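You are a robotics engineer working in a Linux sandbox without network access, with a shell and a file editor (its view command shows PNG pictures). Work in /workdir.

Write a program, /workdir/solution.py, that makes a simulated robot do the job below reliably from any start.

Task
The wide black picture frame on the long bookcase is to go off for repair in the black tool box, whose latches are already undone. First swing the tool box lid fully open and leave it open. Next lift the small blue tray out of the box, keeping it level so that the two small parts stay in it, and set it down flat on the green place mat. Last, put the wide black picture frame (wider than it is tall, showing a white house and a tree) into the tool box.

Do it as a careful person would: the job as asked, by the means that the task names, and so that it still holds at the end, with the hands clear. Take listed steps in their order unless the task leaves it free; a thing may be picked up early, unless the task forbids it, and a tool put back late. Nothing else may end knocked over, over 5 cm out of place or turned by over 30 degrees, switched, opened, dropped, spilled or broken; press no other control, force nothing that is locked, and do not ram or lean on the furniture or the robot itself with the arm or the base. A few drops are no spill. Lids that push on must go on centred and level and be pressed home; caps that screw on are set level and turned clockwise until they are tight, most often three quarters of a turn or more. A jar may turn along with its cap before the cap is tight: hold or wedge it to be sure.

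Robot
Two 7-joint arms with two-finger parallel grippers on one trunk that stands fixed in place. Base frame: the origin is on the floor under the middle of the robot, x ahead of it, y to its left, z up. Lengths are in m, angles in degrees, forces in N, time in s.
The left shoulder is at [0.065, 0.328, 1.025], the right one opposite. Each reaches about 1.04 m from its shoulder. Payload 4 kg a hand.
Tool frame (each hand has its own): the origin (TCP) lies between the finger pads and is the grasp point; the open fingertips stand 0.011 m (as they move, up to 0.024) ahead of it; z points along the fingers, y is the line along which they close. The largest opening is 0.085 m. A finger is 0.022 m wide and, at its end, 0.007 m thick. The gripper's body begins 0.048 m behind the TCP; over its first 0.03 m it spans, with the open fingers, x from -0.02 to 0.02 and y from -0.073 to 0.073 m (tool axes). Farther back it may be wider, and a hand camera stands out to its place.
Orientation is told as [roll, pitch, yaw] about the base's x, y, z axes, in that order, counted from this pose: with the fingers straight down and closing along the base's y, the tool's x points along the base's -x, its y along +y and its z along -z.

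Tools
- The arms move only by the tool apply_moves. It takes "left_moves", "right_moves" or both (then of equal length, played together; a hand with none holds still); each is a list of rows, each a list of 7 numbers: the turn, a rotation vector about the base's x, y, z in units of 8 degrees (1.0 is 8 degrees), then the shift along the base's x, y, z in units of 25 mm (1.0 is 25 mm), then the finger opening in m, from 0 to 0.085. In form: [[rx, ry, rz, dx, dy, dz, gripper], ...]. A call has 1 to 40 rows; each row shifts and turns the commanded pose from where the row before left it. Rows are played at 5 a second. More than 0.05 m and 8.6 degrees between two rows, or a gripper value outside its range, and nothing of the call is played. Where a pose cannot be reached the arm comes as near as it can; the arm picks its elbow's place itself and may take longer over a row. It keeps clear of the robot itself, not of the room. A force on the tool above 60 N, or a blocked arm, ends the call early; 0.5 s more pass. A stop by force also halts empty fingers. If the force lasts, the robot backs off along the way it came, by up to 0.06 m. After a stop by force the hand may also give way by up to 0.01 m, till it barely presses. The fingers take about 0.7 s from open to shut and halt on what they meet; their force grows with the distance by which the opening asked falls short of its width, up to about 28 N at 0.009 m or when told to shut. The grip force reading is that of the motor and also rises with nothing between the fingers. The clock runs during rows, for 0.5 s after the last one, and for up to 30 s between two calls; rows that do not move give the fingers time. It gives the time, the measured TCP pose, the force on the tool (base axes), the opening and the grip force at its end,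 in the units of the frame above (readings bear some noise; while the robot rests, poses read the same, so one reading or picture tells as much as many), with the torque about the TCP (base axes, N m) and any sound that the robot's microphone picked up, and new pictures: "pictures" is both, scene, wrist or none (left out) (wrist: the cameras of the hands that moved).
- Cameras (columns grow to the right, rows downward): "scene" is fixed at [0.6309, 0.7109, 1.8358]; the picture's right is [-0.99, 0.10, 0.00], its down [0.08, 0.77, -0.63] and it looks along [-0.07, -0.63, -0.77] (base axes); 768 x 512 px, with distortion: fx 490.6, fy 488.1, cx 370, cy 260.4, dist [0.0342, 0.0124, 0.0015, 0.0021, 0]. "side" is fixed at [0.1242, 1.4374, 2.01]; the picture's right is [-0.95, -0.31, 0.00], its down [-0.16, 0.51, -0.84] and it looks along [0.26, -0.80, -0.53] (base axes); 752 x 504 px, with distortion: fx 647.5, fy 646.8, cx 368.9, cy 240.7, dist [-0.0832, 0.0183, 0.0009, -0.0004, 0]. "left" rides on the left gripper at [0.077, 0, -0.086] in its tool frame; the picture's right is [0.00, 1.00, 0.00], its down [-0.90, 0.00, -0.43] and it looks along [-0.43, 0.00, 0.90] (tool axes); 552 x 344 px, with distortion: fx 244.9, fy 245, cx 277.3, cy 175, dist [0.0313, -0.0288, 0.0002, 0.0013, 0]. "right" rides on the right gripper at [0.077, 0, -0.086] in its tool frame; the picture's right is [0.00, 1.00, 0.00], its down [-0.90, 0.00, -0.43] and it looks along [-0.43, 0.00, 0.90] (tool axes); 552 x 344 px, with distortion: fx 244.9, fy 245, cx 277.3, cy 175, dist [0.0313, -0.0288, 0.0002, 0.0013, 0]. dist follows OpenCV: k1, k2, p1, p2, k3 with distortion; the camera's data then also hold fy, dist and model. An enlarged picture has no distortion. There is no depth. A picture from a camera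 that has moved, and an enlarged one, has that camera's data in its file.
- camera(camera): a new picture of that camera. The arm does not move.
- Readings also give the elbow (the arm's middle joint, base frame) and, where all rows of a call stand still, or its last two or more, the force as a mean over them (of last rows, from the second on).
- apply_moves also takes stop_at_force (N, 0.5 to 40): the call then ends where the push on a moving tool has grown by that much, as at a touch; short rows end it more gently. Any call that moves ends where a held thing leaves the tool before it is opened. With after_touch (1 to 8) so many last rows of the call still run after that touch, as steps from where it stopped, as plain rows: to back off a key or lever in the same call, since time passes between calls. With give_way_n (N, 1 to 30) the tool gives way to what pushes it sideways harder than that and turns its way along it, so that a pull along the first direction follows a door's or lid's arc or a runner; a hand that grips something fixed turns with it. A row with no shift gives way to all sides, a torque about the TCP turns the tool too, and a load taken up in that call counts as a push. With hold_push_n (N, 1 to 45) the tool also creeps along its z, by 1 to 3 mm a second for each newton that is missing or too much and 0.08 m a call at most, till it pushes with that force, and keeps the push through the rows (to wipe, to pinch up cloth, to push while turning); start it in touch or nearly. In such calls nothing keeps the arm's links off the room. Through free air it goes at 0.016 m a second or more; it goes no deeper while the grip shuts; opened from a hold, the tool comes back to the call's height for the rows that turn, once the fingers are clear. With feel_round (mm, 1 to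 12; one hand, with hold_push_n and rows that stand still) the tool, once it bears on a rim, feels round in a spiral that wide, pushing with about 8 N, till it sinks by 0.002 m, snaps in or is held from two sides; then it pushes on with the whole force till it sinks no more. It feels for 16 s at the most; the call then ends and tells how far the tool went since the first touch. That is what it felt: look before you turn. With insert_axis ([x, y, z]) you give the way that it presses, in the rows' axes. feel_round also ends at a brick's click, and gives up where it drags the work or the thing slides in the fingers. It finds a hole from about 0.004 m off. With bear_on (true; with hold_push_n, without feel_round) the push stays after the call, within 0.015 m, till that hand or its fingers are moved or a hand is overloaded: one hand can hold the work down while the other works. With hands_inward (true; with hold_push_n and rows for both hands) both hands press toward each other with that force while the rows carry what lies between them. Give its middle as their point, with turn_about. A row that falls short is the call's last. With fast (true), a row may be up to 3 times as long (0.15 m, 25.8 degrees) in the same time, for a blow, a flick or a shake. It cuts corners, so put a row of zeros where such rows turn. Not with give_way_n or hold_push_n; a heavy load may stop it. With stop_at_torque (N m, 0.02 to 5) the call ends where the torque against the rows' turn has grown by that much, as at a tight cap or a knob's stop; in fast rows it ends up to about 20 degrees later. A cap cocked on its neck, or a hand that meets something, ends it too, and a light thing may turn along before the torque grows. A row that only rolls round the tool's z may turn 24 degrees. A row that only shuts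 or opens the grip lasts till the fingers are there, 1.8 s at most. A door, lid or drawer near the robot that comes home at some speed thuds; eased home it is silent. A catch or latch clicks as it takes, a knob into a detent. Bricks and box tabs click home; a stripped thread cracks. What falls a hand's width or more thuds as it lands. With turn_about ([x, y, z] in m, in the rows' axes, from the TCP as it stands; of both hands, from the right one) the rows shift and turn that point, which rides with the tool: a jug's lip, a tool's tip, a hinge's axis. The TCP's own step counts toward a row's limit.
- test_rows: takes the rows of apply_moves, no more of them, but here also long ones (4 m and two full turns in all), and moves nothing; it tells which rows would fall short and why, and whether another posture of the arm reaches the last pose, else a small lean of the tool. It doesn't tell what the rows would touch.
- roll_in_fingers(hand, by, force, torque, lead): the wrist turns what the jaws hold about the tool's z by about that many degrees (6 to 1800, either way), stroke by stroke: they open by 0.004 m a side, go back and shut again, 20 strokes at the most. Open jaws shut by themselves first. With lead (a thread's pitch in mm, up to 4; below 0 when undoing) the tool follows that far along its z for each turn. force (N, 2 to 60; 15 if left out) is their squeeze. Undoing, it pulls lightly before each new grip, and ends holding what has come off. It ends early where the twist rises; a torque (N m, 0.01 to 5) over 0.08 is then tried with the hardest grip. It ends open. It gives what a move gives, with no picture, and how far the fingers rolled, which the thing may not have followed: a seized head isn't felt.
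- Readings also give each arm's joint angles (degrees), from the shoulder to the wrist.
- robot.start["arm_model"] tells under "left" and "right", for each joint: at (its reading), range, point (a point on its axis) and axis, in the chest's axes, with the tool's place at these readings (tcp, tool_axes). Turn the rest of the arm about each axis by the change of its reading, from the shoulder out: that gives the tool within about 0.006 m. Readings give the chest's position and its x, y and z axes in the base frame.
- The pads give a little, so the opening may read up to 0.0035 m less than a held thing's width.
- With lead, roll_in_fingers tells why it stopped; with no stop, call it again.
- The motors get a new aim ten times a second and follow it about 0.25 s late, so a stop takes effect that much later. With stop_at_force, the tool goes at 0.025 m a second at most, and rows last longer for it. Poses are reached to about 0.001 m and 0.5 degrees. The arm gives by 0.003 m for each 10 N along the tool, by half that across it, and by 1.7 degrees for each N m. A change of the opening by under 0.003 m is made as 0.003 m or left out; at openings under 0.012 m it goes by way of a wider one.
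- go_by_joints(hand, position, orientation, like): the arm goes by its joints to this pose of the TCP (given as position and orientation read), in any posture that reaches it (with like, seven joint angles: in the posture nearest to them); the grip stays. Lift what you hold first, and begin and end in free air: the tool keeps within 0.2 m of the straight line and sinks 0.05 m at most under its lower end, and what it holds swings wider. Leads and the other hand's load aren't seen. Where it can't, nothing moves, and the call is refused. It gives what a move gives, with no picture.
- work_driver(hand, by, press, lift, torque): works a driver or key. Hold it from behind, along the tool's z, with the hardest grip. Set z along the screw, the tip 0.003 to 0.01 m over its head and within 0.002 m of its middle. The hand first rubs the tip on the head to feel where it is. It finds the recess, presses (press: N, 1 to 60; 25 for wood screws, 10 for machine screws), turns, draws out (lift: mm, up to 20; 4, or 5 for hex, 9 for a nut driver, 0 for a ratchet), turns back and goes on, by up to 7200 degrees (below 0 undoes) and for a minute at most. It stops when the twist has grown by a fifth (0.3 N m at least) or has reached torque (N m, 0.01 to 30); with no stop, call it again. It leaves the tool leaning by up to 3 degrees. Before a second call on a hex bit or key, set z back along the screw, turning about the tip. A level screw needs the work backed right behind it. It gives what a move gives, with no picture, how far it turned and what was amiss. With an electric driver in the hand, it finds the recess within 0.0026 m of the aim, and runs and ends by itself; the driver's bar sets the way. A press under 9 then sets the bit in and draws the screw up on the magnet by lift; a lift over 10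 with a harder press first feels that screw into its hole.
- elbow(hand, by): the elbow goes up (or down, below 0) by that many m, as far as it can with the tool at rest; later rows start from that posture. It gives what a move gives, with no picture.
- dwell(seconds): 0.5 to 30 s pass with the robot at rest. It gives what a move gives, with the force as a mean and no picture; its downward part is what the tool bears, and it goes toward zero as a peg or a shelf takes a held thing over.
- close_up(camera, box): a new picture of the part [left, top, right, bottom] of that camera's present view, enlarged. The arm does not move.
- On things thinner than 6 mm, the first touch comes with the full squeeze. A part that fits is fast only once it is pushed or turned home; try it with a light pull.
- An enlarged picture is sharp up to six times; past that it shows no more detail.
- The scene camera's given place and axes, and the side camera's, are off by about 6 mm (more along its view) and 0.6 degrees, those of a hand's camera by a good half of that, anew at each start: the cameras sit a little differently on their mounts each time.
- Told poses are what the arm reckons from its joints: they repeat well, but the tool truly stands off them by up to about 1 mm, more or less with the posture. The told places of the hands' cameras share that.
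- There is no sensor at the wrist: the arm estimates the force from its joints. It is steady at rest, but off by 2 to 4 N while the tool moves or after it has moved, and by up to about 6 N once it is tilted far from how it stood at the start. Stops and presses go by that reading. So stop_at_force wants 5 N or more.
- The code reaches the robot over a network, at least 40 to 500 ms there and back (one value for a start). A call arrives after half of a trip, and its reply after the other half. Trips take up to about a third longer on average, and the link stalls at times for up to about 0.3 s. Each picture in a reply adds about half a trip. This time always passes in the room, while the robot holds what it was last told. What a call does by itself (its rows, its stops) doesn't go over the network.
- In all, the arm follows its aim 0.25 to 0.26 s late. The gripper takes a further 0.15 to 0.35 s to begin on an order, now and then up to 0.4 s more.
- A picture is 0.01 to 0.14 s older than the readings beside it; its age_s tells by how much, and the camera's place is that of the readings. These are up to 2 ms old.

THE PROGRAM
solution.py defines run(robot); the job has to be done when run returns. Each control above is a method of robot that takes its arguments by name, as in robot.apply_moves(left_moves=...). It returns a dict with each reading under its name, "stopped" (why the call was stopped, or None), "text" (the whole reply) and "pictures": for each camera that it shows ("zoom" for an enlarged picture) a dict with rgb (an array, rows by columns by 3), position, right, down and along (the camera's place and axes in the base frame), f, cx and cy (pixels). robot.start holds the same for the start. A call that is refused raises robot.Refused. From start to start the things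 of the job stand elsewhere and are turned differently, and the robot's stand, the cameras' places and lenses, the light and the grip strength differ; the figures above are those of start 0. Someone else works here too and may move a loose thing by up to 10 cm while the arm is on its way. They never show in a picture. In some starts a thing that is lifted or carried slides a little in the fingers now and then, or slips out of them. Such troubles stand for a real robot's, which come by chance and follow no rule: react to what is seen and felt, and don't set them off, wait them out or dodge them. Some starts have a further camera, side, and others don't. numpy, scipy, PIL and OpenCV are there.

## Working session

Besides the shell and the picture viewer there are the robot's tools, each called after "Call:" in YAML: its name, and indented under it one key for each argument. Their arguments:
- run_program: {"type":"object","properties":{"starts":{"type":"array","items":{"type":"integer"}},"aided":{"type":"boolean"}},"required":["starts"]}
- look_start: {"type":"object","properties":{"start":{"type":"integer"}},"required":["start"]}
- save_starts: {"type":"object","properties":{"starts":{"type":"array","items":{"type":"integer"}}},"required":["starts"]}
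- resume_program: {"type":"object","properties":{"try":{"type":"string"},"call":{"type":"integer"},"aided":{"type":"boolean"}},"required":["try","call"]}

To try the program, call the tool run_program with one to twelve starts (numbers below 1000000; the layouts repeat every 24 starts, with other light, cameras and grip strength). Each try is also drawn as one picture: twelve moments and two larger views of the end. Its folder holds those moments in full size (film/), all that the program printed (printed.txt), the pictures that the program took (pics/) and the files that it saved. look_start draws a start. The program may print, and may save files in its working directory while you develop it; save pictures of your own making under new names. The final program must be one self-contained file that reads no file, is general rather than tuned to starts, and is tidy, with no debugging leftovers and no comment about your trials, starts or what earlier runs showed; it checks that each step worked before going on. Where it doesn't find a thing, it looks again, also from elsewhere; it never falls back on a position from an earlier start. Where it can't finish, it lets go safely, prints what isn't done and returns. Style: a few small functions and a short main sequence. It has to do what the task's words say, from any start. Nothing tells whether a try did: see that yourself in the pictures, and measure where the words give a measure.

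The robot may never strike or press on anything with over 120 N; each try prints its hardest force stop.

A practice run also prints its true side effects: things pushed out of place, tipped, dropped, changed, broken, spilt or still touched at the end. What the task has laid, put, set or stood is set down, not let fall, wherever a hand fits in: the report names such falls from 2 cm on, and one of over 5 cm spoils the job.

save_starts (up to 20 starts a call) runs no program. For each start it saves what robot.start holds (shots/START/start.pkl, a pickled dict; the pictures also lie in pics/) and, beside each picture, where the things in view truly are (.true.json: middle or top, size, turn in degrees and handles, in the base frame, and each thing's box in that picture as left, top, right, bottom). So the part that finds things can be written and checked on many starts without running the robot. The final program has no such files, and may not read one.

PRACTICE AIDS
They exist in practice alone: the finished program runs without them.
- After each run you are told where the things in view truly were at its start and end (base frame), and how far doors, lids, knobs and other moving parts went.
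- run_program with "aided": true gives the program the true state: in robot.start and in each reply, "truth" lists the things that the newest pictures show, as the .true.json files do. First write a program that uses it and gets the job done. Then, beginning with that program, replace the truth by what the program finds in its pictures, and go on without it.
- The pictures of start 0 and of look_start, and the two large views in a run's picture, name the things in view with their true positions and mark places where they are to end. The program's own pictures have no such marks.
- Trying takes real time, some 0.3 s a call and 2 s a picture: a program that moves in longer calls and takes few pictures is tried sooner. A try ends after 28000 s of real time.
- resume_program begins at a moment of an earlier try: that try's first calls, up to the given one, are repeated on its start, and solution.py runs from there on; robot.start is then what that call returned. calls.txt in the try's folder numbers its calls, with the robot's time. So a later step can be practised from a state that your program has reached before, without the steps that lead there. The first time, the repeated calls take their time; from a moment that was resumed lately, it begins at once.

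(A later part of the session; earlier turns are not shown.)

```bash
cd /workdir && wc -l src/* && cat src/a_geom.py src/b_see.py
```

```text
  197 src/a_geom.py
  209 src/b_see.py
  113 src/c_arm.py
  166 src/d_plan.py
  217 src/e_steps.py
  902 total
"""Open the tool box, move the blue tray to the green mat, stand the black frame in the box.

Things are found by fitting simple block models to the pictures. Grasps are chosen among many
candidates by reach and clearance, and every step is checked before the next one begins.
Poses are 4 x 4 matrices in the base frame; lengths are in m, angles in degrees.
"""
import collections
import copy
import itertools

import cv2
import numpy as np
from scipy.spatial.transform import Rotation

SHELF = 0.93            # height of the bookcase top
HANDS = ("left", "right")


class Trouble(Exception):
    """A step could not be done this time."""


# ---------------------------------------------------------------- geometry

def shift(x=0.0, y=0.0, z=0.0):
    pose = np.eye(4)
    pose[:3, 3] = x, y, z
    return pose


def turn(axes, degrees):
    pose = np.eye(4)
    pose[:3, :3] = Rotation.from_euler(axes, degrees, degrees=True).as_matrix()
    return pose


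def placed(x, y, yaw, z=SHELF):
    return shift(x, y, z) @ turn("z", yaw)


def inverse(pose):
    return np.linalg.inv(pose)


def apply(pose, points):
    """Points (n x 3) carried by one pose or by a stack of poses."""
    return points @ np.swapaxes(pose[..., :3, :3], -1, -2) + pose[..., None, :3, 3]


def difference(start, end):
    """The rotation vector and the shift that lead from one pose to another."""
    rotation = Rotation.from_matrix(end[:3, :3] @ start[:3, :3].T)
    return rotation.as_rotvec(degrees=True), end[:3, 3] - start[:3, 3]


def apart(start, ends):
    """The distance from one pose to each of the others."""
    return np.linalg.norm(ends[..., :3, 3] - start[:3, 3], axis=-1)


def swing(start, ends):
    """The angle of the turn from one pose to each of the others."""
    cosine = ((start[:3, :3] * ends[..., :3, :3]).sum((-1, -2)) - 1) / 2
    return np.degrees(np.arccos(np.clip(cosine, -1, 1)))


def near(one, other, distance, angle):
    return apart(one, other) < distance and swing(one, other) < angle


def between(start, end, part):
    rotation, offset = difference(start, end)
    pose = shift(*(start[:3, 3] + part * offset))
    pose[:3, :3] = Rotation.from_rotvec(part * rotation, degrees=True).as_matrix() @ start[:3, :3]
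    return pose


def upright(pose):
    return pose[2, 2] > 0.9


def heading(vector):
    return np.degrees(np.arctan2(vector[1], vector[0]))


def block(x, y, z, pose=np.eye(4)):
    """A cuboid, given by its three ranges in a frame, as (middle pose, half sizes)."""
    ranges = np.array([x, y, z], float)
    return pose @ shift(*ranges.mean(1)), np.ptp(ranges, axis=1) / 2


def moved(pose, blocks):
    return [(pose @ middle, half) for middle, half in blocks]


def grown(blocks, margin):
    return [(middle, half + margin) for middle, half in blocks]


def corners(blocks):
    signs = np.array(list(itertools.product((-1, 1), repeat=3)))
    return np.vstack([apply(middle, signs * half) for middle, half in blocks])


def surface(blocks, count):
    """About count points spread evenly over the blocks' faces, their normals, and the area of each."""
    area = sum(8 * half @ np.roll(half, 1) for _, half in blocks) / count
    points, normals = [], []
    for (middle, half), axis, side in itertools.product(blocks, range(3), (-1, 1)):
        n = int(round(4 * half[axis - 1] * half[axis - 2] / area))
        face = np.full((n, 3), float(side))
        face[:, axis - 1] = 2 * (np.arange(n) + 0.5) / max(n, 1) - 1
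        face[:, axis - 2] = 2 * ((np.arange(n) * 0.618034 + 0.5) % 1) - 1
        points.append(apply(middle, face * half))
        normals.append(np.tile(side * middle[:3, axis], (n, 1)))
    return np.vstack(points), np.vstack(normals), area


def clearance(poses, balls, blocks):
    """The least gap between balls (x, y, z, radius), carried by each of the poses, and the blocks."""
    gap = np.full(np.shape(poses)[:-2], np.inf)
    for middle, half in blocks:
        out = np.abs(apply(inverse(middle) @ poses, balls[:, :3])) - half
        distance = np.linalg.norm(np.maximum(out, 0), axis=-1) + np.minimum(out.max(-1), 0)
        gap = np.minimum(gap, (distance - balls[:, 3]).min(-1))
    return gap


# ---------------------------------------------------------------- the things
# Each thing's origin is the middle of its foot. The box's x points from its latches to its hinge.

RIM = 0.127             # height of the box's rim
FLOOR = 0.004           # height of the box's floor
OPEN = 100.0            # the lid's angle at its stop
HINGE = shift(0.106, 0, 0.123)
LID_REACH = 0.209       # from the hinge to the lid's front face
WALL = 0.21             # from the box's middle to the wall behind it
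EDGE = -0.137           # from the box's middle to the bookcase's front edge

SHUT_BOX = [block((-0.099, 0.099), (-0.197, 0.197), (0, 0.18))]
BODY = [block((-0.1, 0.1), (-0.197, 0.197), (0, RIM))]
LID = [block((-LID_REACH, -0.003), (-0.199, 0.199), (0.004, 0.055))]
BOX_WALLS = [block((-0.104, -0.093), (-0.2, 0.2), (0, RIM)), block((0.093, 0.112), (-0.2, 0.2), (0, RIM)),
             block((-0.1, 0.1), (-0.2, -0.189), (0, RIM)), block((-0.1, 0.1), (0.189, 0.2), (0, RIM))]
LATCHES = [block((-0.162, -0.1), (y - 0.026, y + 0.026), (0.082, 0.102)) for y in (-0.112, 0.112)]
BOOKCASE = [block((EDGE, WALL), (-2, 2), (-0.02, 0))]
BACK_WALL = [block((WALL, 1), (-2, 2), (0, 2))]

MAT_TOP = 0.003
MAT = [block((-0.117, 0.117), (-0.097, 0.097), (0, MAT_TOP))]

TRAY_END, TRAY_SIDE, TRAY_TOP, TRAY_WALL = 0.065, 0.05, 0.02, 0.004
TRAY = [block((-TRAY_SIDE, TRAY_SIDE), (-TRAY_END, TRAY_END), (0, TRAY_TOP))]
PART = [block((-0.008, 0.008), (-0.008, 0.008), (TRAY_WALL, 0.016))]

# The frame faces its -y. SLAB is the middle of its bottom edge, with z up along the leaning slab.
FRAME_HALF, FRAME_TALL, FRAME_THICK, BORDER, STRUT_WIDTH = 0.086, 0.1445, 0.012, 0.012, 0.052
SLAB = shift(0, -0.0256, 0.0012) @ turn("x", -12)
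STRUT = shift(0, 0.0295, 0) @ turn("x", 18.5)
FRAME = [block((-FRAME_HALF, FRAME_HALF), (-FRAME_THICK / 2, FRAME_THICK / 2), (0, FRAME_TALL), SLAB),
         block((-STRUT_WIDTH / 2, STRUT_WIDTH / 2), (-0.0015, 0.0015), (0, 0.094), STRUT)]
FACE_DOWN = shift(0, FRAME_TALL / 2, FRAME_THICK / 2) @ turn("x", 90) @ inverse(SLAB)


def lid_pose(box, angle):
    return box @ HINGE @ turn("y", angle)


def opened_box(box):
    return moved(box, BODY) + moved(lid_pose(box, OPEN), LID)


def on_mat(tray, mat, margin=0.0):
    return (np.abs(apply(inverse(mat) @ tray, corners(TRAY))[..., :2]) < MAT[0][1][:2] - margin).all((-1, -2))


def finger_reach(opening):
    """How far the fingertips stand ahead of the TCP; they swing on links 57 mm long."""
    return np.sqrt(0.0573 ** 2 - (opening / 2 - 0.0055) ** 2) - 0.033


def finger_balls(opening):
    tip = finger_reach(opening)
    return np.array([(x, side * (opening / 2 + 0.004), tip - back, 0.0045)
                     for side in (-1, 1) for x in (-0.0065, 0.0065) for back in (0.0045, 0.014, 0.024, 0.034)])


def hand_balls(opening):
    """The gripper behind its finger pads, with camera, plug and wrist, as balls in the tool frame."""
    balls = [(0, 0, -0.07, 0.022), (0.084, 0, -0.1, 0.02), (0.055, 0, -0.115, 0.014)]
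    balls += [(0, 0, z, 0.04) for z in np.arange(-0.13, -0.29, -0.025)] + [(0, 0, -0.31, 0.055)]
    for side in (-1, 1):
        balls += [(0, side * (opening / 2 + 0.016), -0.032, 0.016), (0, side * 0.03, -0.066, 0.019),
                  (0, side * (0.044 + opening / 8), -0.06, 0.019), (0, side * 0.045, -0.088, 0.02),
                  (-0.04, side * 0.006, -0.098, 0.018), (-0.04, side * 0.006, -0.113, 0.018),
                  (0.06, side * 0.03, -0.155, 0.02), (0.06, side * 0.01, -0.155, 0.02)]
    return np.array(balls)


# ---------------------------------------------------------------- seeing

DARK, PHOTO, GREEN, BLUE, VIVID = range(5)


def colour_evidence(rgb):
    """For each colour class a picture of how much each pixel speaks for it, from -1 to 1."""
    red, green, blue = cv2.GaussianBlur(rgb.astype(np.float32), (0, 0), 0.7).transpose(2, 0, 1)
    bright, warm = red + green + blue, red - blue
    blueness = ((blue - red) / (blue + red + 30) - 0.04) / 0.06
    dark = np.min([(0.52 - bright / np.percentile(bright, 88)) / 0.1,
                   (0.40 - warm / max(np.percentile(warm, 88), 1)) / 0.1, -blueness], axis=0)
    over_red, over_blue = np.log((green + 8) / (red + 8)), np.log((green + 8) / (blue + 8))
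    greenness = 0.7 * over_red + 0.3 * over_blue
    greenness = np.minimum((greenness - np.percentile(greenness, 25) - 0.125) / 0.06, (green - blue - 15) / 8)
    greenness[blueness > 0] = 0         # the tray may hide the mat
    vivid = np.maximum((-over_red - 0.2) / 0.15, (over_red + over_blue - 0.06) / 0.15)
    return np.clip([dark, np.minimum(-dark, 0), greenness, blueness, vivid], -1, 1).astype(np.float32)


class View:
    """One picture, freed of distortion, as colour evidence; there is none where the robot is in the way."""

    def __init__(self, picture, robot_balls):
        self.lens = np.array([[picture["f"], 0, picture["cx"]],
                              [0, picture.get("fy", picture["f"]), picture["cy"]], [0, 0, 1]], float)
        self.pose = shift(*picture["position"])
        self.pose[:3, :3] = np.transpose([picture["right"], picture["down"], picture["along"]])
        distortion = np.array(picture.get("dist", np.zeros(5)), float)
        self.maps = np.array([cv2.undistort(layer, self.lens, distortion)
                              for layer in colour_evidence(picture["rgb"])])
        height, width = self.maps.shape[1:]
        rays = np.dstack(np.broadcast_arrays(*np.meshgrid(np.arange(width), np.arange(height)), 1))
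        rays = rays[1::3, 1::3] @ inverse(self.lens).T
        self.rays = rays / np.linalg.norm(rays, axis=-1, keepdims=True)
        seen, radius = apply(inverse(self.pose), robot_balls[:, :3]), robot_balls[:, 3] + 0.004
        tangent = np.sqrt(np.maximum((seen ** 2).sum(1) - radius ** 2, 0))
        self.valid = ~((self.rays @ seen.T > tangent) & (tangent > 0.03)).any(-1)
        self.valid[[0, -1]] = self.valid[:, [0, -1]] = False

    def evidence(self, seen, colours):
        """For points in the camera's frame: whether they can be judged, and the evidence for their colours."""
        flat = seen[..., :2] / np.maximum(seen[..., 2:], 0.005)
        pixels = np.rint(flat * self.lens[[0, 1], [0, 1]] + self.lens[:2, 2]).astype(int)
        column = np.clip(pixels[..., 0], 0, self.maps.shape[2] - 2)
        row = np.clip(pixels[..., 1], 0, self.maps.shape[1] - 2)
        return self.valid[row // 3, column // 3], self.maps[colours, row, column]

    def meets(self, blocks):
        """Which lines of sight pass through the blocks."""
        met = np.zeros_like(self.valid)
        for middle, half in blocks:
            local = inverse(middle) @ self.pose
            rays = self.rays @ local[:3, :3].T + 1e-12
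            depths = np.array([(side * half - local[:3, 3]) / rays for side in (-1, 1)])
            met |= depths.max(0).min(-1) > np.maximum(depths.min(0).max(-1), 0)
        return met

    def without(self, blocks, backdrop=None):
        """This view with no evidence where the blocks are, nor beside the backdrop if one is given."""
        view = copy.copy(self)
        view.valid = self.valid & ~self.meets(blocks) & (self.meets(backdrop) if backdrop else True)
        return view


class Model:
    """Coloured points on a thing's surface, to be held against views."""

    def __init__(self, blocks, colour, count):
        self.points, self.normals, self.area = surface(blocks, count)
        self.colours = colour(self.points, self.normals) if callable(colour) else np.full(len(self.points), colour)

    def measure(self, poses, views):
        """For each pose: the evidence summed over the area that it would cover, and that area."""
        support, extent = np.zeros((2, len(poses)))
        for view, first in itertools.product(views, range(0, len(poses), 2000)):
            part = slice(first, first + 2000)
            relative = (inverse(view.pose) @ poses[part]).astype(np.float32)
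            seen = apply(relative, self.points.astype(np.float32))
            normals = self.normals.astype(np.float32) @ np.swapaxes(relative[:, :3, :3], 1, 2)
            facing = np.maximum(-np.einsum("pnk,pnk->pn", seen, normals), 0)
            valid, evidence = view.evidence(seen, self.colours)
            weight = self.area * facing / np.einsum("pnk,pnk->pn", seen, seen) ** 1.5 * valid
            support[part] += (weight * evidence).sum(1)
            extent[part] += (weight * (self.colours != PHOTO)).sum(1)
        return support, extent

    def match(self, poses, views, doubt=0.001):
        """How well the views agree with each pose, from -1 to 1; near 0 where it covers less than the doubt."""
        support, extent = self.measure(np.reshape(poses, (-1, 4, 4)), views)
        return support / (extent + doubt)

    def refine(self, pose, views, step=0.008):
        """The best pose near by, found by sliding and turning the thing on its support."""
        while step > 0.0004:
            origin = shift(*apply(pose, self.points).mean(0))
            trials = np.array([origin @ placed(step * x, step * y, 500 * step * yaw, 0) @ inverse(origin) @ pose
                               for x, y, yaw in itertools.product((0, -1, 1), repeat=3)])
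            best = self.measure(trials, views)[0].argmax()
            pose, step = trials[best], step if best else step / 2
        return pose


def grid(xs, ys, yaws, base=np.eye(4)):
    """Poses at all the given places and turns in the base pose's frame."""
    spots = np.array([shift(x, y) for x in xs for y in ys])
    turns = np.array([turn("z", yaw) for yaw in yaws])
    return (base @ spots[:, None] @ turns[None]).reshape(-1, 4, 4)


def best_fit(blocks, colour, views, *groups, tries=1):
    """Refine the most promising poses of each group; gives the best one and how well it matches."""
    coarse, fine, found = Model(blocks, colour, 250), Model(blocks, colour, 5000), []
    for poses in groups:
        support, extent = coarse.measure(poses, views)
        promise = support + 0.5 * extent        # a partial overlap counts for a start
        for _ in range(tries):
            rough = poses[promise.argmax()]
            pose = fine.refine(rough, views)
            found.append(pose if apart(pose, poses).min() < 0.03 else rough)
            promise[(apart(rough, poses) < 0.04) & (swing(rough, poses) < 32)] = -np.inf
    pose = found[fine.measure(np.array(found), views)[0].argmax()]
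    # The cameras disagree by a few pixels, which blurs thin outlines; so the best single view counts half.
    alone = max(fine.match(fine.refine(pose, [view], 0.002), [view], 0.004)[0] for view in views)
    return pose, (fine.match(pose, views, 0.01)[0] + alone) / 2


def frame_colours(points, normals):
    """Dark, but for what lies behind the photo as seen from the front."""
    on_slab = apply(inverse(SLAB), points)
    photo = ((normals @ SLAB[:3, 1] < -0.8) & (np.abs(on_slab[:, 0]) < FRAME_HALF - BORDER)
             & ((np.abs(on_slab[:, 2] - FRAME_TALL / 2) < FRAME_TALL / 2 - BORDER) | (on_slab[:, 1] > 0)))
    return np.where(photo, PHOTO, DARK)


def locate_box(views):
    """The shut box, anywhere about the robot: a dark block in light surroundings, its hinge on the far side."""
    places = np.arange(-1.1, 1.1, 0.03)
    poses = grid(places, places, np.arange(0, 360, 10), shift(z=SHELF))
    distance = np.linalg.norm(poses[:, :2, 3], axis=1)
    ahead = np.einsum("pk,pk->p", poses[:, :2, 0], poses[:, :2, 3])
    poses = poses[(distance < 1.05) & (ahead > 0.45) & (poses[:, 0, 3] > -0.1)]
    inside = Model(SHUT_BOX, DARK, 150).match(poses, views, 0.03)
    score = inside - np.maximum(Model(grown(SHUT_BOX, 0.07), DARK, 150).match(poses, views), 0)
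    model = Model(SHUT_BOX, DARK, 8000)
    pose = model.refine(poses[score.argmax()], views)
    return pose, model.match(pose, views)[0]


def on_top(views, box):
    """The views of what stands on the bookcase; the box and the dark things below the edge tell nothing."""
    return [view.without(grown(opened_box(box), 0.008), moved(box, BOOKCASE + BACK_WALL)) for view in views]


def over_rim(views, box):
    """The views without those walls of the box that hide its inside."""
    def front_walls(x, y):
        return grown(moved(box, itertools.compress(BOX_WALLS, (x < -0.1, x > 0.1, y < -0.2, y > 0.2))), 0.004)
    return [view.without(front_walls(*(inverse(box) @ view.pose)[:2, 3])) for view in views]


def beside(box, step, yaws):
    """Poses all over the bookcase on both sides of the box."""
    sides = np.arange(0.23, 0.72, step)
    return grid(np.arange(EDGE + 0.015, WALL - 0.02, step), np.r_[-sides, sides], yaws, box)


def locate_mat(views, box):
    return best_fit(MAT, GREEN, on_top(views, box), beside(box, 0.02, range(0, 180, 15)))


def locate_tray(views, box):
    """The tray on the floor of the box or on the bookcase."""
    inside = grid(np.arange(-0.05, 0.051, 0.0125), np.arange(-0.14, 0.141, 0.0125), range(0, 180, 10), box)
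    outside = beside(box, 0.025, range(0, 180, 15))
    return best_fit(TRAY, BLUE, over_rim(views, box), inside @ shift(z=FLOOR), outside @ shift(z=MAT_TOP))


def locate_frame(views, box):
    """The frame on the bookcase, standing or fallen on its face."""
    views = on_top(views, box)
    pose, match = best_fit(FRAME, frame_colours, views, beside(box, 0.015, range(0, 360, 12)),
                           beside(box, 0.03, range(0, 180, 15)) @ FACE_DOWN, tries=5)
    if upright(pose):
        return pose, match
    # Only the strut, where it shows beside the slab, tells top from bottom. A shadow looks a little alike.
    both = np.array([pose, pose @ inverse(FACE_DOWN) @ turn("z", 180) @ FACE_DOWN])
    views = [view.without(grown(moved(pose, FRAME[:1]), 0.005)) for view in views]
    return both[Model(FRAME[1:], DARK, 1000).measure(both, views)[0].argmax()], match - 0.45


def locate_parts(views, tray):
    """Where the small red and green parts lie, in the tray's frame."""
    seen = Model(TRAY, BLUE, 3000).refine(tray, views, 0.004)
    spots = grid(np.arange(-0.04, 0.041, 0.002), np.arange(-0.056, 0.057, 0.002), [0])
    match, parts = Model(PART, VIVID, 150).match(seen @ spots, views, 0.0001), []
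    while match.max() > 0.25 and len(parts) < 2:
        parts.append(spots[match.argmax()])
        match[np.linalg.norm(spots[:, :3, 3] - parts[-1][:3, 3], axis=1) < 0.015] = -1
    return parts


def lid_angle(views, box):
    angles = np.arange(0, 112, 2.0)
    poses = np.array([lid_pose(box, angle) for angle in angles])
    views = [view.without(moved(box, BODY)) for view in views]
    return angles[Model(LID, DARK, 3000).measure(poses, views)[0].argmax()]
```

```bash
cd /workdir && cat src/c_arm.py src/d_plan.py
```

```text
# ---------------------------------------------------------------- the arms

UPPER_ARM, FOREARM, WRIST = 0.421, 0.314, 0.31
FAST, BRISK, GENTLE, CREEP = 0.04, 0.018, 0.012, 0.002      # the length of a row
WIDE = 0.085


def pointing(azimuth, pitch, roll=0.0):
    """Fingers down with the camera ahead, then pitched forward, faced round and rolled."""
    return turn("z", azimuth) @ turn("y", -pitch) @ turn("x", 180) @ turn("z", roll)


def fill_in(way, step=0.02, angle=8.0):
    """The poses along a way, no farther apart than a step and an angle."""
    poses = [way[0]]
    for start, end in zip(way, way[1:]):
        rotation, offset = difference(start, end)
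        count = int(np.ceil(max(np.linalg.norm(offset) / step, np.linalg.norm(rotation) / angle, 1e-6)))
        poses += [between(start, end, (n + 1) / count) for n in range(count)]
    return np.array(poses)


class Arm:
    def __init__(self, robot, name):
        self.robot, self.name = robot, name
        self.reading = robot.start
        self.opening = WIDE
        self.shoulder = np.add(robot.start["chest position"], robot.start["arm_model"][name]["point"][1])

    def read(self, what):
        return np.array(self.reading[f"{self.name}_{what}"], float)

    @property
    def pose(self):
        return shift(*self.read("position")) @ turn("xyz", self.read("orientation")) @ turn("y", 180)

    def balls(self):
        """The whole arm as balls in the base frame."""
        hand = np.vstack([finger_balls(self.read("opening")), hand_balls(self.read("opening"))])
        hand[:, :3] = apply(self.pose, hand[:, :3])
        joints = [self.shoulder, self.read("elbow"), (self.pose @ shift(z=-WRIST))[:3, 3]]
        links = np.vstack([np.linspace(start, end, 12) for start, end in zip(joints, joints[1:])])
        return np.vstack([hand, np.c_[links, np.full(len(links), 0.06)]])

    def strain(self, poses):
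        """How near the poses come to the limits of reach and wrist bend: 0 is easy, infinite is too far."""
        along = poses[..., :3, 2]
        span = poses[..., :3, 3] - WRIST * along - self.shoulder
        length = np.linalg.norm(span, axis=-1)
        span = span / length[..., None]
        up = np.array([0, 0, 1.0]) - span[..., 2:] * span
        up /= np.linalg.norm(up, axis=-1, keepdims=True)
        cosine = np.clip((length ** 2 + FOREARM ** 2 - UPPER_ARM ** 2) / (2 * length * FOREARM), -1, 1)[..., None]
        forearm = cosine * span - np.sqrt(1 - cosine ** 2) * up
        bend = np.degrees(np.arccos(np.clip((forearm * along).sum(-1), -1, 1)))
        worst = np.max([(length - 0.64) / 0.088, (0.34 - length) / 0.08, (bend - 92) / 24], axis=0)
        return np.where(worst > 1, np.inf, np.maximum(worst, 0) ** 2)

    def rows(self, way, step, angle=None):
        poses = fill_in([self.pose, *way], step, angle or min(7.5, 350 * step))
        steps = [difference(start, end) for start, end in zip(poses, poses[1:])]
        return [[*(rotation / 8).tolist(), *(offset / 0.025).tolist(), self.opening] for rotation, offset in steps]

    def can_follow(self, way):
        reply = self.robot.test_rows(**{f"{self.name}_moves": self.rows(way, 1.0, 90)})
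        return not any("fall short" in key for key in reply)

    def play(self, rows, **options):
        for first in range(0, len(rows), 40):
            self.reading = self.robot.apply_moves(**{f"{self.name}_moves": rows[first:first + 40]}, **options)
            if self.reading["stopped"]:
                break

    def move(self, way, step=FAST, **options):
        """Follow the way to its end; a stop or a shortfall is trouble."""
        self.play(self.rows(way, step), **options)
        if not near(self.pose, way[-1], 0.008, 4):
            raise Trouble(f"the {self.name} hand did not get there ({self.reading['stopped'] or 'out of reach'})")

    def touch(self, goal, step=CREEP, force=5.0):
        """Go toward the goal till something is felt."""
        self.play(self.rows([goal], step, 2), stop_at_force=force)

    def grip(self, opening):
        self.opening = opening
        self.play([[0, 0, 0, 0, 0, 0, opening]] * 3)

    def holds(self, width):
        """Whether the fingers are kept apart by a thing of about that width."""
        return abs(self.read("opening") - width) < 0.006 and self.read("opening") > self.opening + 0.002

    def ready(self, target=None, azimuth=0.0):
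        """A pose in free air, close to the body, from which the hand's camera looks toward a target or an azimuth."""
        if target is not None:
            azimuth = heading(target[:2, 3] - self.shoulder[:2])
        return placed(*self.shoulder[:2], azimuth, 1.26) @ shift(0.36) @ pointing(0, 52)

    def rest(self):
        """Draw the empty hand back and up, and go to the ready pose with the elbow up and the wrist untwisted."""
        home = self.ready()
        if near(self.pose, home, 0.005, 2):
            return
        if np.linalg.norm(self.pose[:2, 3] - self.shoulder[:2]) > 0.38:
            back = self.pose @ shift(z=-0.055)
            self.move([back, shift(z=max(SHELF + RIM + 0.05 - back[2, 3], 0)) @ back], GENTLE)
            self.move([self.ready(self.pose)])
        self.opening = WIDE
        self.move([shift(z=max(home[2, 3] - 0.04 - self.pose[2, 3], 0)) @ self.pose])
        orientation = Rotation.from_matrix((home @ turn("y", 180))[:3, :3]).as_euler("xyz", degrees=True)
        self.reading = self.robot.go_by_joints(hand=self.name, position=home[:3, 3].tolist(),
                                               orientation=orientation.tolist(), like=[0, -23, 0, 102, 0, 50, 0])


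# ---------------------------------------------------------------- choosing ways

LIP, LIP_WIDTH = shift(-0.218, 0, 0.007), 0.07      # the tab on the lid's front, in the hinge's frame
CARRY = RIM + 0.025                                 # how high a load is lifted to pass over the rim

# held is the tool's pose in the thing's frame. Each entry is a pair of such poses, one in which the open
# fingers come astride the thing and one in which they shut; it lets the hand come at a slant, at a cost.
Grasp = collections.namedtuple("Grasp", "opening width held entries costs")
Plan = collections.namedtuple("Plan", "opening width way")


def whole_hand(opening):
    return np.vstack([finger_balls(opening), hand_balls(opening)])


def as_balls(blocks):
    points = np.vstack([surface(blocks, 300)[0], corners(blocks)])
    return np.c_[points, np.zeros(len(points))]


def box_obstacles(box):
    """What a hand or its load must keep off when the lid stands open."""
    return moved(box, BOX_WALLS + LATCHES + BACK_WALL) + moved(lid_pose(box, OPEN), LID)


def narrowness(poses, balls, obstacles, least=0.005):
    """The cost of coming near the obstacles; it is infinite where the gap is less than the least."""
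    gaps = clearance(poses, balls, obstacles)
    return np.where(gaps > least, 0.008 / np.maximum(gaps, least), np.inf)


def cheapest_first(options):
    return (option[1:] for option in sorted(options, key=lambda option: option[0]) if option[0] < np.inf)


def first_that_works(arm, plans, what):
    for plan in itertools.islice(plans, 40):
        if arm.can_follow(plan.way):
            return plan
    raise Trouble(f"no way to the {what} was found")


def lip_pose(box, angle, stance):
    """Where the hand is when it pinches the lip's two ends so that the lid swings clear of the pads' corners."""
    lip = (lid_pose(box, angle) @ LIP)[:3, 3]
    below_middle = 0.0052 + 0.009 * stance[2, 2]
    pivot = shift(-below_middle * np.sign(stance[2, 0]), 0, finger_reach(LIP_WIDTH) - 0.0036 - 0.0005 * stance[2, 2])
    return placed(*lip[:2], heading(box[:2, 0]), lip[2]) @ stance @ inverse(pivot)


def lid_plans(arm, box):
    """Ways to come to the lip and swing it, the easiest first. The lip pivots, so the hand keeps its stance."""
    obstacles, options = moved(box, grown(SHUT_BOX, 0.005) + LATCHES + BOOKCASE), []
    for pitch, roll in itertools.product((90, 83, 76, 68, 60, 52), (0, 180)):
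        arc = [lip_pose(box, angle, pointing(0, pitch, roll)) for angle in np.linspace(0, OPEN, 5)]
        way = [shift(*-0.03 * box[:3, 0]) @ shift(z=0.025) @ arc[0], *arc, arc[-1] @ shift(z=-0.055)]
        if clearance(fill_in([arm.pose, way[0]]), whole_hand(WIDE), obstacles).min() > 0.005:
            options.append((arm.strain(np.array(way)).max() + (90 - pitch) / 40 + swing(arm.pose, way[0]) / 180, way))
    return (Plan(WIDE, LIP_WIDTH, way) for way, in cheapest_first(options))


def lift_spots(box, pose, load, obstacles):
    """Poses just off the ground near a thing, where it is well over the bookcase and has the lid behind it."""
    centre = shift(*apply(pose, load[:, :3]).mean(0)) @ turn("z", heading(box[:2, 0]))
    spots = grid(np.arange(-0.175, 0.076, 0.025), np.arange(-0.12, 0.121, 0.04), (0, -20, 20), centre)
    spots = shift(z=0.012) @ spots @ inverse(centre) @ pose
    depths = apply(inverse(box) @ spots, load[:, :3])[..., 0]
    return spots[(depths.mean(1) > -0.04) & (depths.max(1) < 0.1) & (clearance(spots, load, obstacles) > 0.004)]


def carry_plans(arm, box, blocks, pose, grasps, goals, goal_costs, obstacles):
    """Ways (hover, astride, shut, raised, lifted, over the goal, at the goal) to carry a thing, the best first."""
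    load, up = as_balls(blocks), shift(z=CARRY)
    raised = lift_spots(box, pose, load, obstacles)
    lifted = shift(z=CARRY - 0.012) @ shift(*-0.015 * box[:3, 0]) @ raised
    options = []
    for grasp in grasps if len(raised) else []:
        hand, entries = whole_hand(grasp.opening), pose @ grasp.entries
        entry_costs = grasp.costs + (arm.strain(entries) + narrowness(entries, hand, obstacles)).max(1)
        if entry_costs.min() == np.inf:
            continue
        lift_costs = (narrowness(raised @ grasp.held, hand, obstacles) + arm.strain(lifted @ grasp.held)
                      + apart(pose, raised) / 0.06 + swing(pose, raised) / 40)
        costs = (entry_costs.min() + lift_costs.min() + swing(arm.pose, pose @ grasp.held) / 120
                 + goal_costs + swing(pose, goals) / 160
                 + narrowness(goals @ grasp.held, hand, obstacles) + arm.strain(up @ goals @ grasp.held))
        entry, spot = entries[entry_costs.argmin()], lift_costs.argmin()
        options += [(costs[n], grasp, entry, np.array([raised[spot], lifted[spot], up @ goals[n], goals[n]]))
                    for n in np.argsort(costs)[:4]]
    least = min(0.003, clearance(pose, load, obstacles) - 0.003)
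    for grasp, entry, stations in cheapest_first(options):
        hand = whole_hand(grasp.opening)
        for hover in (entry[0] @ shift(z=-0.09), shift(z=0.1) @ entry[0]):
            way = [hover, *entry, *stations @ grasp.held]
            if (arm.strain(fill_in(way)).max() < np.inf
                    and clearance(fill_in([arm.pose, hover]), hand, moved(pose, blocks)).min() > 0.008
                    and clearance(fill_in([arm.pose, *way]), hand, obstacles).min() > 0.004
                    and clearance(fill_in([pose, *stations]), load, obstacles).min() > least):
                yield Plan(grasp.opening, grasp.width, way)
                break


def leaning(opening, width, held, cost, most):
    """A grasp in which the hand may come leaning along its closing line; it rights itself as it lifts."""
    slants = np.arange(-most, most + 1, 7)
    picks = np.array([held @ shift(z=-abs(slant) / 3600) @ turn("x", slant) for slant in slants])
    return Grasp(opening, width, held, np.stack([picks, picks], axis=1), cost + abs(slants) / 5)


def tray_grasps(parts, opening=0.032):
    """Pinches of the tray's wall that keep clear of the parts in it."""
    walls = [(yaw, TRAY_END - 0.002) for yaw in (0, 180)] + [(yaw, TRAY_SIDE - 0.002) for yaw in (90, 270)]
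    fingers = np.vstack([finger_balls(opening), finger_balls(opening / 3)])
    parts = [one for part in parts for one in moved(part, PART)]
    for (yaw, wall), along, facing, pitch in itertools.product(walls, np.arange(-0.03, 0.031, 0.01),
                                                               (0, 180), range(-10, 36, 5)):
        height = TRAY_WALL + 0.002 + 0.024 * np.cos(np.radians(pitch)) + 0.011 * abs(np.sin(np.radians(pitch)))
        held = turn("z", yaw) @ shift(along, wall, height) @ pointing(facing, pitch)
        if clearance(held, fingers, parts) > 0.004:
            yield leaning(opening, TRAY_WALL, held, abs(along) / 0.03 + abs(pitch) / 60, most=14)


def tray_plans(arm, box, tray, parts, mat):
    """Ways to a place well inside the mat; the hand keeps off whatever stands past the mat."""
    goals = grid((-0.02, 0, 0.02), (-0.015, 0, 0.015), range(0, 360, 15), mat @ shift(z=MAT_TOP))
    goals = goals[on_mat(goals, mat, margin=0.012)]
    sides = apply(inverse(box) @ mat, corners(MAT))[:, 1]
    past = (sides.max() + 0.01, 2) if sides.mean() > 0 else (-2, sides.min() - 0.01)
    obstacles = box_obstacles(box) + [block((EDGE, WALL), past, (0, 0.14), box)]
    return carry_plans(arm, box, TRAY, tray, tray_grasps(parts), goals, apart(mat, goals) / 0.06, obstacles)


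def edge_grasps(opening=0.055):
    """Pinches of the standing frame's top edge; a hand that comes at a slant first tips the frame toward itself."""
    tips = np.arange(-32, 33, 8)
    feet = [shift(y=-0.026 if tip > 0 else 0.03) for tip in tips]
    tipped = np.array([foot @ turn("x", tip) @ inverse(foot) for foot, tip in zip(feet, tips)])
    for along, slant, facing in itertools.product((0, 0.025, -0.025, 0.05, -0.05), range(-60, 61, 15), (0, 180)):
        depth = min(0.02, 0.036 * np.cos(np.radians(slant)) - 0.02 * abs(np.sin(np.radians(slant))))
        held = SLAB @ shift(along, 0, FRAME_TALL - depth) @ turn("y", slant) @ pointing(facing, 0)
        entries = np.stack([tipped @ held] * 2, axis=1)
        entries[:, 0, :3, 3] = held[:3, 3]
        if clearance(held, hand_balls(2 * FRAME_THICK), FRAME) > 0.004:
            costs = (along / 0.045) ** 2 + (slant / 48) ** 4 + (tips / 14) ** 2
            yield Grasp(opening, FRAME_THICK, held, entries, costs)


def strut_grasps(opening=0.075):
    """Pinches across the strut of the frame that lies on its face."""
    for facing, pitch in itertools.product((90, 270), range(-40, 41, 5)):
        held = inverse(FACE_DOWN) @ shift(0, 0.036, FRAME_THICK + 0.026) @ pointing(facing, pitch)
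        yield leaning(opening, STRUT_WIDTH, held, abs(pitch) / 60, most=21)


def frame_plans(arm, box, frame):
    """Ways to the floor of the box, the frame standing or lying as it does now; failing those, to a handier place."""
    posture, grasps = (np.eye(4), list(edge_grasps())) if upright(frame) else (FACE_DOWN, list(strut_grasps()))
    inside = grid((-0.025, 0, 0.025), np.arange(-0.12, 0.121, 0.03), range(0, 360, 10), box @ shift(z=FLOOR)) @ posture
    costs = 2 * narrowness(inside, as_balls(FRAME), moved(box, BOX_WALLS), least=0.016)
    handy = box @ placed(-0.02, 0.38 * np.sign((inverse(box) @ frame)[1, 3]), 0 if upright(frame) else -90, 0)
    outside = grid([0], [0], range(0, 360, 30), handy) @ posture
    for goals, goal_costs in ((inside[costs < np.inf], costs[costs < np.inf]),
                              (outside, swing(handy @ posture, outside) / 40)):
        yield from itertools.islice(carry_plans(arm, box, FRAME, frame, grasps, goals, goal_costs, box_obstacles(box)), 25)
```

```bash
cd /workdir && cat src/e_steps.py; cat dev/debug.py dev/build.sh
```

```text
# ---------------------------------------------------------------- the job

class Cell:
    """The robot's arms and cameras, where the box was last seen, and what could not be done."""

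    def __init__(self, robot):
        self.robot = robot
        self.arms = [Arm(robot, name) for name in HANDS]
        self.box = None
        self.undone = []

    def look(self, *cameras):
        balls = np.vstack([arm.balls() for arm in self.arms])
        return [View(self.robot.camera(camera=name)["pictures"][name], balls)
                for name in cameras or self.robot.start["pictures"]]

    def nearest(self, pose):
        return min(self.arms, key=lambda arm: apart(pose, shift(*arm.shoulder)))

    def rest(self):
        for arm in self.arms:
            arm.rest()

    def find(self, what, locate, least):
        """Look for a thing; where it is not seen, turn the hands' cameras to either side and look again."""
        for azimuth in (None, -30, 30):
            if azimuth:
                self.rest()
                for arm in self.arms:
                    arm.move([arm.ready(azimuth=azimuth)])
            pose, match = locate(self.look())
            if match > least:
                return pose
        raise Trouble(f"the {what} was not found")

    def stands_open(self):
        """Whether the lid is seen open; if so, and the box has been shifted, note its new place."""
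        views = self.look()
        seen = Model(opened_box(np.eye(4)), DARK, 8000).refine(self.box, views, 0.016)
        if lid_angle(views, seen) < 75:
            return False
        if apart(self.box, seen) > 0.018:
            self.box = seen
        return True


def confirm(what, model, views, pose, leeway):
    """The thing's pose as the views have it, if it still is about where it was."""
    seen = model.refine(pose, views, leeway / 4)
    if model.match(seen, views)[0] < 0.15 or not near(seen, pose, leeway, 600 * leeway):
        raise Trouble(f"the {what} is not where it was")
    return seen


def straddle_lip(arm, box, stance):
    """Lower the open fingers past the lip's ends, farther to one side if a finger lands on it."""
    for sideways in (0, 0.009, -0.009):
        guess = box @ shift(y=sideways)
        goal = lip_pose(guess, 0, stance)
        arm.move([shift(z=0.025) @ goal], GENTLE)
        arm.touch(goal, force=8.0)
        if arm.pose[2, 3] < goal[2, 3] + 0.004:
            return guess
    raise Trouble("the fingers did not get past the lid's lip")


def pinch_lip(arm, box, stance):
    """Try the fingers step by step to find the lip's front edge, then pinch it; tells where the box truly is."""
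    def finds_lip(guess):
        arm.grip(WIDE)
        arm.move([lip_pose(guess, 0, stance)], GENTLE)
        arm.grip(LIP_WIDTH - 0.01)
        return arm.holds(LIP_WIDTH)

    on_lip = finds_lip(box)
    for _ in range(5):
        if arm.holds(LIP_WIDTH):        # the hand has given way toward the lip's middle
            box = box @ shift(y=(inverse(box) @ arm.pose)[1, 3])
        box = box @ shift(-0.004 if on_lip else 0.004)
        if finds_lip(box) != on_lip:
            box = box @ shift(0.0115 if on_lip else 0.0075)
            if finds_lip(box):
                return box
    raise Trouble("the lid's lip was missed")


def open_lid(cell):
    if cell.box is not None and cell.stands_open():
        return
    box = cell.find("tool box", locate_box, 0.5)
    arm = cell.nearest(box)
    arm.move([arm.ready(box)])
    model = Model(SHUT_BOX, DARK, 20000)
    cell.box = model.refine(box, cell.look())
    hover = first_that_works(arm, lid_plans(arm, cell.box), "lid").way[0]
    stance = inverse(cell.box) @ hover
    stance[:3, 3] = 0
    arm.move([hover])
    confirm("tool box", model, cell.look(), cell.box, 0.03)
    try:
        cell.box = pinch_lip(arm, straddle_lip(arm, cell.box, stance), stance)
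        arm.move([lip_pose(cell.box, angle, stance) for angle in np.arange(2.5, OPEN + 1, 2.5)], GENTLE)
    finally:
        arm.grip(WIDE)
    arm.rest()
    if not cell.stands_open():
        raise Trouble("the lid did not stay open")


def approach(cell, arm, what, model, sift, plans, pose):
    """Hover over a thing, plan again with what is seen from there, and come astride it; gives the plan."""
    def hover():
        plan = first_that_works(arm, plans(pose), what)
        arm.opening = plan.opening
        arm.move(plan.way[:1])
        return plan

    hover()
    pose = confirm(what, model, sift(cell.look(), cell.box), pose, 0.03)
    plan = hover()
    arm.move(plan.way[1:2], GENTLE, stop_at_force=12.0)
    confirm(what, model, sift(cell.look(arm.name), cell.box), pose, 0.015)
    arm.move(plan.way[2:3], CREEP)
    return plan


def set_down(arm, goal):
    """Lower the load till it bears; tells whether that was near the goal. The load may have slid a little."""
    arm.touch(shift(z=0.03) @ goal, GENTLE)
    height = np.inf
    while height - 0.004 > arm.pose[2, 3] > goal[2, 3] + 0.004:
        height = arm.pose[2, 3]
        arm.touch(shift(z=-0.008) @ goal)
    return apart(goal, arm.pose) < 0.035


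def carry(arm, what, plan):
    """Shut the fingers, follow the plan's way and let go at its end; after trouble the load is put back."""
    way = plan.way[2:]
    arm.grip(0.0)
    try:
        if not arm.holds(plan.width):
            raise Trouble(f"the {what} was missed")
        arm.move(way[1:-1], BRISK)
        if not set_down(arm, way[-1]):
            raise Trouble(f"the {what} met something on its way down")
        if not arm.holds(plan.width):
            raise Trouble(f"the {what} slipped out")
    except Trouble:
        if arm.holds(plan.width):
            come = fill_in(way)
            arm.play(arm.rows([*come[apart(arm.pose, come).argmin():0:-1], shift(z=0.03) @ way[0]], GENTLE))
            set_down(arm, way[0])
        raise
    finally:
        arm.grip(plan.opening)


def move_tray(cell):
    open_lid(cell)
    mat = cell.find("mat", lambda views: locate_mat(views, cell.box), 0.25)
    arm = cell.nearest(between(cell.box, mat, 0.3))
    arm.move([arm.ready(cell.box)])
    tray = cell.find("tray", lambda views: locate_tray(views, cell.box), 0.3)
    if not on_mat(tray, mat):
        def plans(pose):
            parts = locate_parts(over_rim(cell.look(arm.name), cell.box), pose)
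            return tray_plans(arm, cell.box, pose, parts, mat)

        carry(arm, "tray", approach(cell, arm, "tray", Model(TRAY, BLUE, 3000), over_rim, plans, tray))
        arm.rest()
        views = cell.look()
        tray, match = locate_tray(views, cell.box)
        if match < 0.3 or not on_mat(tray, locate_mat(views, cell.box)[0]):
            raise Trouble("the tray is not seen on the mat")
    arm.move([arm.ready(tray)])
    if len(locate_parts(cell.look(arm.name), tray)) < 2:
        cell.undone.append("keep both small parts in the tray")


def stow_frame(cell):
    def plans(pose):
        return frame_plans(arm, cell.box, pose)

    open_lid(cell)
    frame = cell.find("frame", lambda views: locate_frame(views, cell.box), 0.1)
    arm = cell.nearest(frame)
    arm.move([arm.ready(frame)])
    carry(arm, "frame", approach(cell, arm, "frame", Model(FRAME, frame_colours, 5000), on_top, plans, frame))
    if clearance(arm.pose, finger_balls(0), grown(moved(cell.box, BODY), 0.05)) > 0:
        raise Trouble("the frame could only be brought nearer")


def attempt(cell, step, tries=5):
    """Do a step, and after trouble clear the hands and do it again; tells whether it got done."""
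    for _ in range(tries):
        try:
            cell.rest()
            step(cell)
            return True
        except (Trouble, cell.robot.Refused) as trouble:
            print(f"{step.__name__}: {trouble}")
    return False


def run(robot):
    cell = Cell(robot)
    steps = {"open the lid": open_lid, "set the tray on the mat": move_tray, "put the frame in the box": stow_frame}
    for number, step in enumerate(steps.values()):
        if not attempt(cell, step):
            cell.undone += list(steps)[number:]
            break
    if not attempt(cell, Cell.rest):
        cell.undone.append("clear the hands")
    print("Not done: " + "; ".join(cell.undone) if cell.undone else "Done.")


# ================================================================ development only
import pickle, time, traceback
np.set_printoptions(suppress=True, precision=1, linewidth=220)
TRUE = {}
LOG = []
_out = open('log.txt', 'w')
_print = print


def print(*a):
    _print(*a, file=_out); _out.flush()
    if not str(a[0]).startswith((' ', 'lid')): _print(*a)


def _true(things):
    for t in things or []:
        if t['name'] == 'tool box lid':
            a = heading(t['axis']) - 90
            TRUE['box'] = placed(t['pivot'][0], t['pivot'][1], a) @ shift(-0.106); TRUE['lid'] = t['now']
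        if t['name'] == 'cork place mat': TRUE['mat'] = placed(*t['centre'][:2], t['yaw'] + 90)
        if t['name'] == 'label dish': TRUE['tray'] = placed(*t['centre'][:2], t['yaw'] + 90, t['foot_top_z'][0])
        if t['name'] == 'picture frame' and abs(t['size'][0] - 0.172) < .002:
            TRUE['frame'] = placed(*t['centre'][:2], t['yaw'], t['foot_top_z'][0]) if t['tilt'] < 60 else placed(*t['centre'][:2], t['yaw']) @ shift(0, -0.01) @ FACE_DOWN


def _err(name, a, sym=360):
    s = '%s at %s yaw %.1f' % (name, (a[:3, 3] * 1000).round(), heading(a[:2, 0]))
    if name in TRUE:
        b = TRUE[name]; d = heading(a[:2, 0]) - heading(b[:2, 0])
        s += ' ERR %s' % np.r_[(a[:3, 3] - b[:3, 3]) * 1000, (d + sym / 2) % sym - sym / 2]
    return s


class _Spy:
    def __init__(s, robot):
        s._r = robot; s.start = robot.start; s.Refused = robot.Refused; s.n = 0
        _true(robot.start.get('truth')); LOG.append(('start', {}, robot.start))

    def __getattr__(s, name):
        f = getattr(s._r, name)

        def call(**k):
            s.n += 1
            rows = k.get('left_moves') or k.get('right_moves')
            spy = name == 'apply_moves' and 'truth' in s.start and rows[-1][6] == 0.0
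            if spy: k['pictures'] = 'wrist'
            try:
                r = f(**k)
            except s._r.Refused as e:
                print('  #%d %s REFUSED %s' % (s.n, name, e)); raise
            _true(r.get('truth')); LOG.append((name, k, r))
            if name == 'test_rows':
                if any('short' in key for key in r): print('  #%d test %s' % (s.n, r['text'][:150]))
            elif name in ('camera', 'close_up'):
                if 'truth' in r and LOG[-2][0] != 'camera': print('  #%d look' % s.n, [(t['name'][:9], t['centre'], t.get('tilt', t.get('now'))) for t in r['truth'] if t['name'] in ('label dish', 'tool box lid') or t['name'] == 'picture frame' and abs(t['size'][0] - 0.172) < .002])
            else:
                h = k.get('hand') or ('left' if 'left_moves' in k else 'right')
                extra = {a: b for a, b in k.items() if 'moves' not in a and a not in ('hand', 'position', 'orientation', 'like')}
                print('  #%d %s t%.0f n%d p%s o%s F%s op%.1f q%s %s %s %s' % (
                    s.n, h[0], r['time'], len(k.get(h + '_moves', [])), np.array(r[h + '_position']) * 1000, np.array(r[h + '_orientation']).round().astype(int),
                    np.array(r[h + '_contact_force']), r[h + '_opening'] * 1000, np.array(r[h + '_joint angles']).round().astype(int),
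                    extra or '', (r['stopped'] or '')[:70], [(a, b) for a, b in r.items() if 'sound' in a or 'heard' in a] or ''))
                if spy: print('      held', [(t['name'][:9], ((np.array(t['centre']) - r[h + '_position']) * 1000).round().tolist(), t.get('tilt')) for t in r['truth'] if t['name'] in ('label dish', 'picture frame') and np.linalg.norm(np.array(t['centre']) - r[h + '_position']) < 0.2])
            return r
        return call


def _watch(fn, name, sym):
    def call(*a, **k):
        t = time.process_time(); r = fn(*a, **k)
        print(' *', _err(name, r[0], sym), 'match %.2f' % r[1], '%.1fs' % (time.process_time() - t)); return r
    return call


locate_box = _watch(locate_box, 'box', 360)
locate_mat = _watch(locate_mat, 'mat', 180)
locate_tray = _watch(locate_tray, 'tray', 180)
locate_frame = _watch(locate_frame, 'frame', 360)
_la = lid_angle
lid_angle = lambda *a: (lambda r: (print(' * lid', r, TRUE.get('lid')), r)[1])(_la(*a))
Cell.__setattr__ = lambda s, k, v: (object.__setattr__(s, k, v), k == 'box' and v is not None and print(' * cell', _err('box', v)))[0]
_confirm = confirm


def confirm(what, model, views, pose, leeway):
    seen = model.refine(pose, views, leeway / 4)
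    print(' * confirm', _err(what.split()[-1], seen, 180 if what == 'tray' else 360), 'match %.2f moved %.0f mm %.0f deg' % (model.match(seen, views)[0], 1000 * apart(seen, pose), swing(seen, pose)))
    return _confirm(what, model, views, pose, leeway)


_lp = locate_parts
locate_parts = lambda *a: (lambda r: (print(' * parts', [(p[:2, 3] * 1000).round().tolist() for p in r]), r)[1])(_lp(*a))
_run = run


def run(robot):
    try:
        _run(_Spy(robot))
    except Exception:
        print(traceback.format_exc())
    finally:
        pickle.dump(LOG, open('log.pkl', 'wb'))
#!/bin/bash
cd /workdir
if [ "$1" = final ]; then cat src/[a-e]_*.py > solution.py; else cat src/[a-e]_*.py dev/debug.py > solution.py; fi
python3 -m py_compile solution.py && wc -l solution.py; rm -rf __pycache__
```

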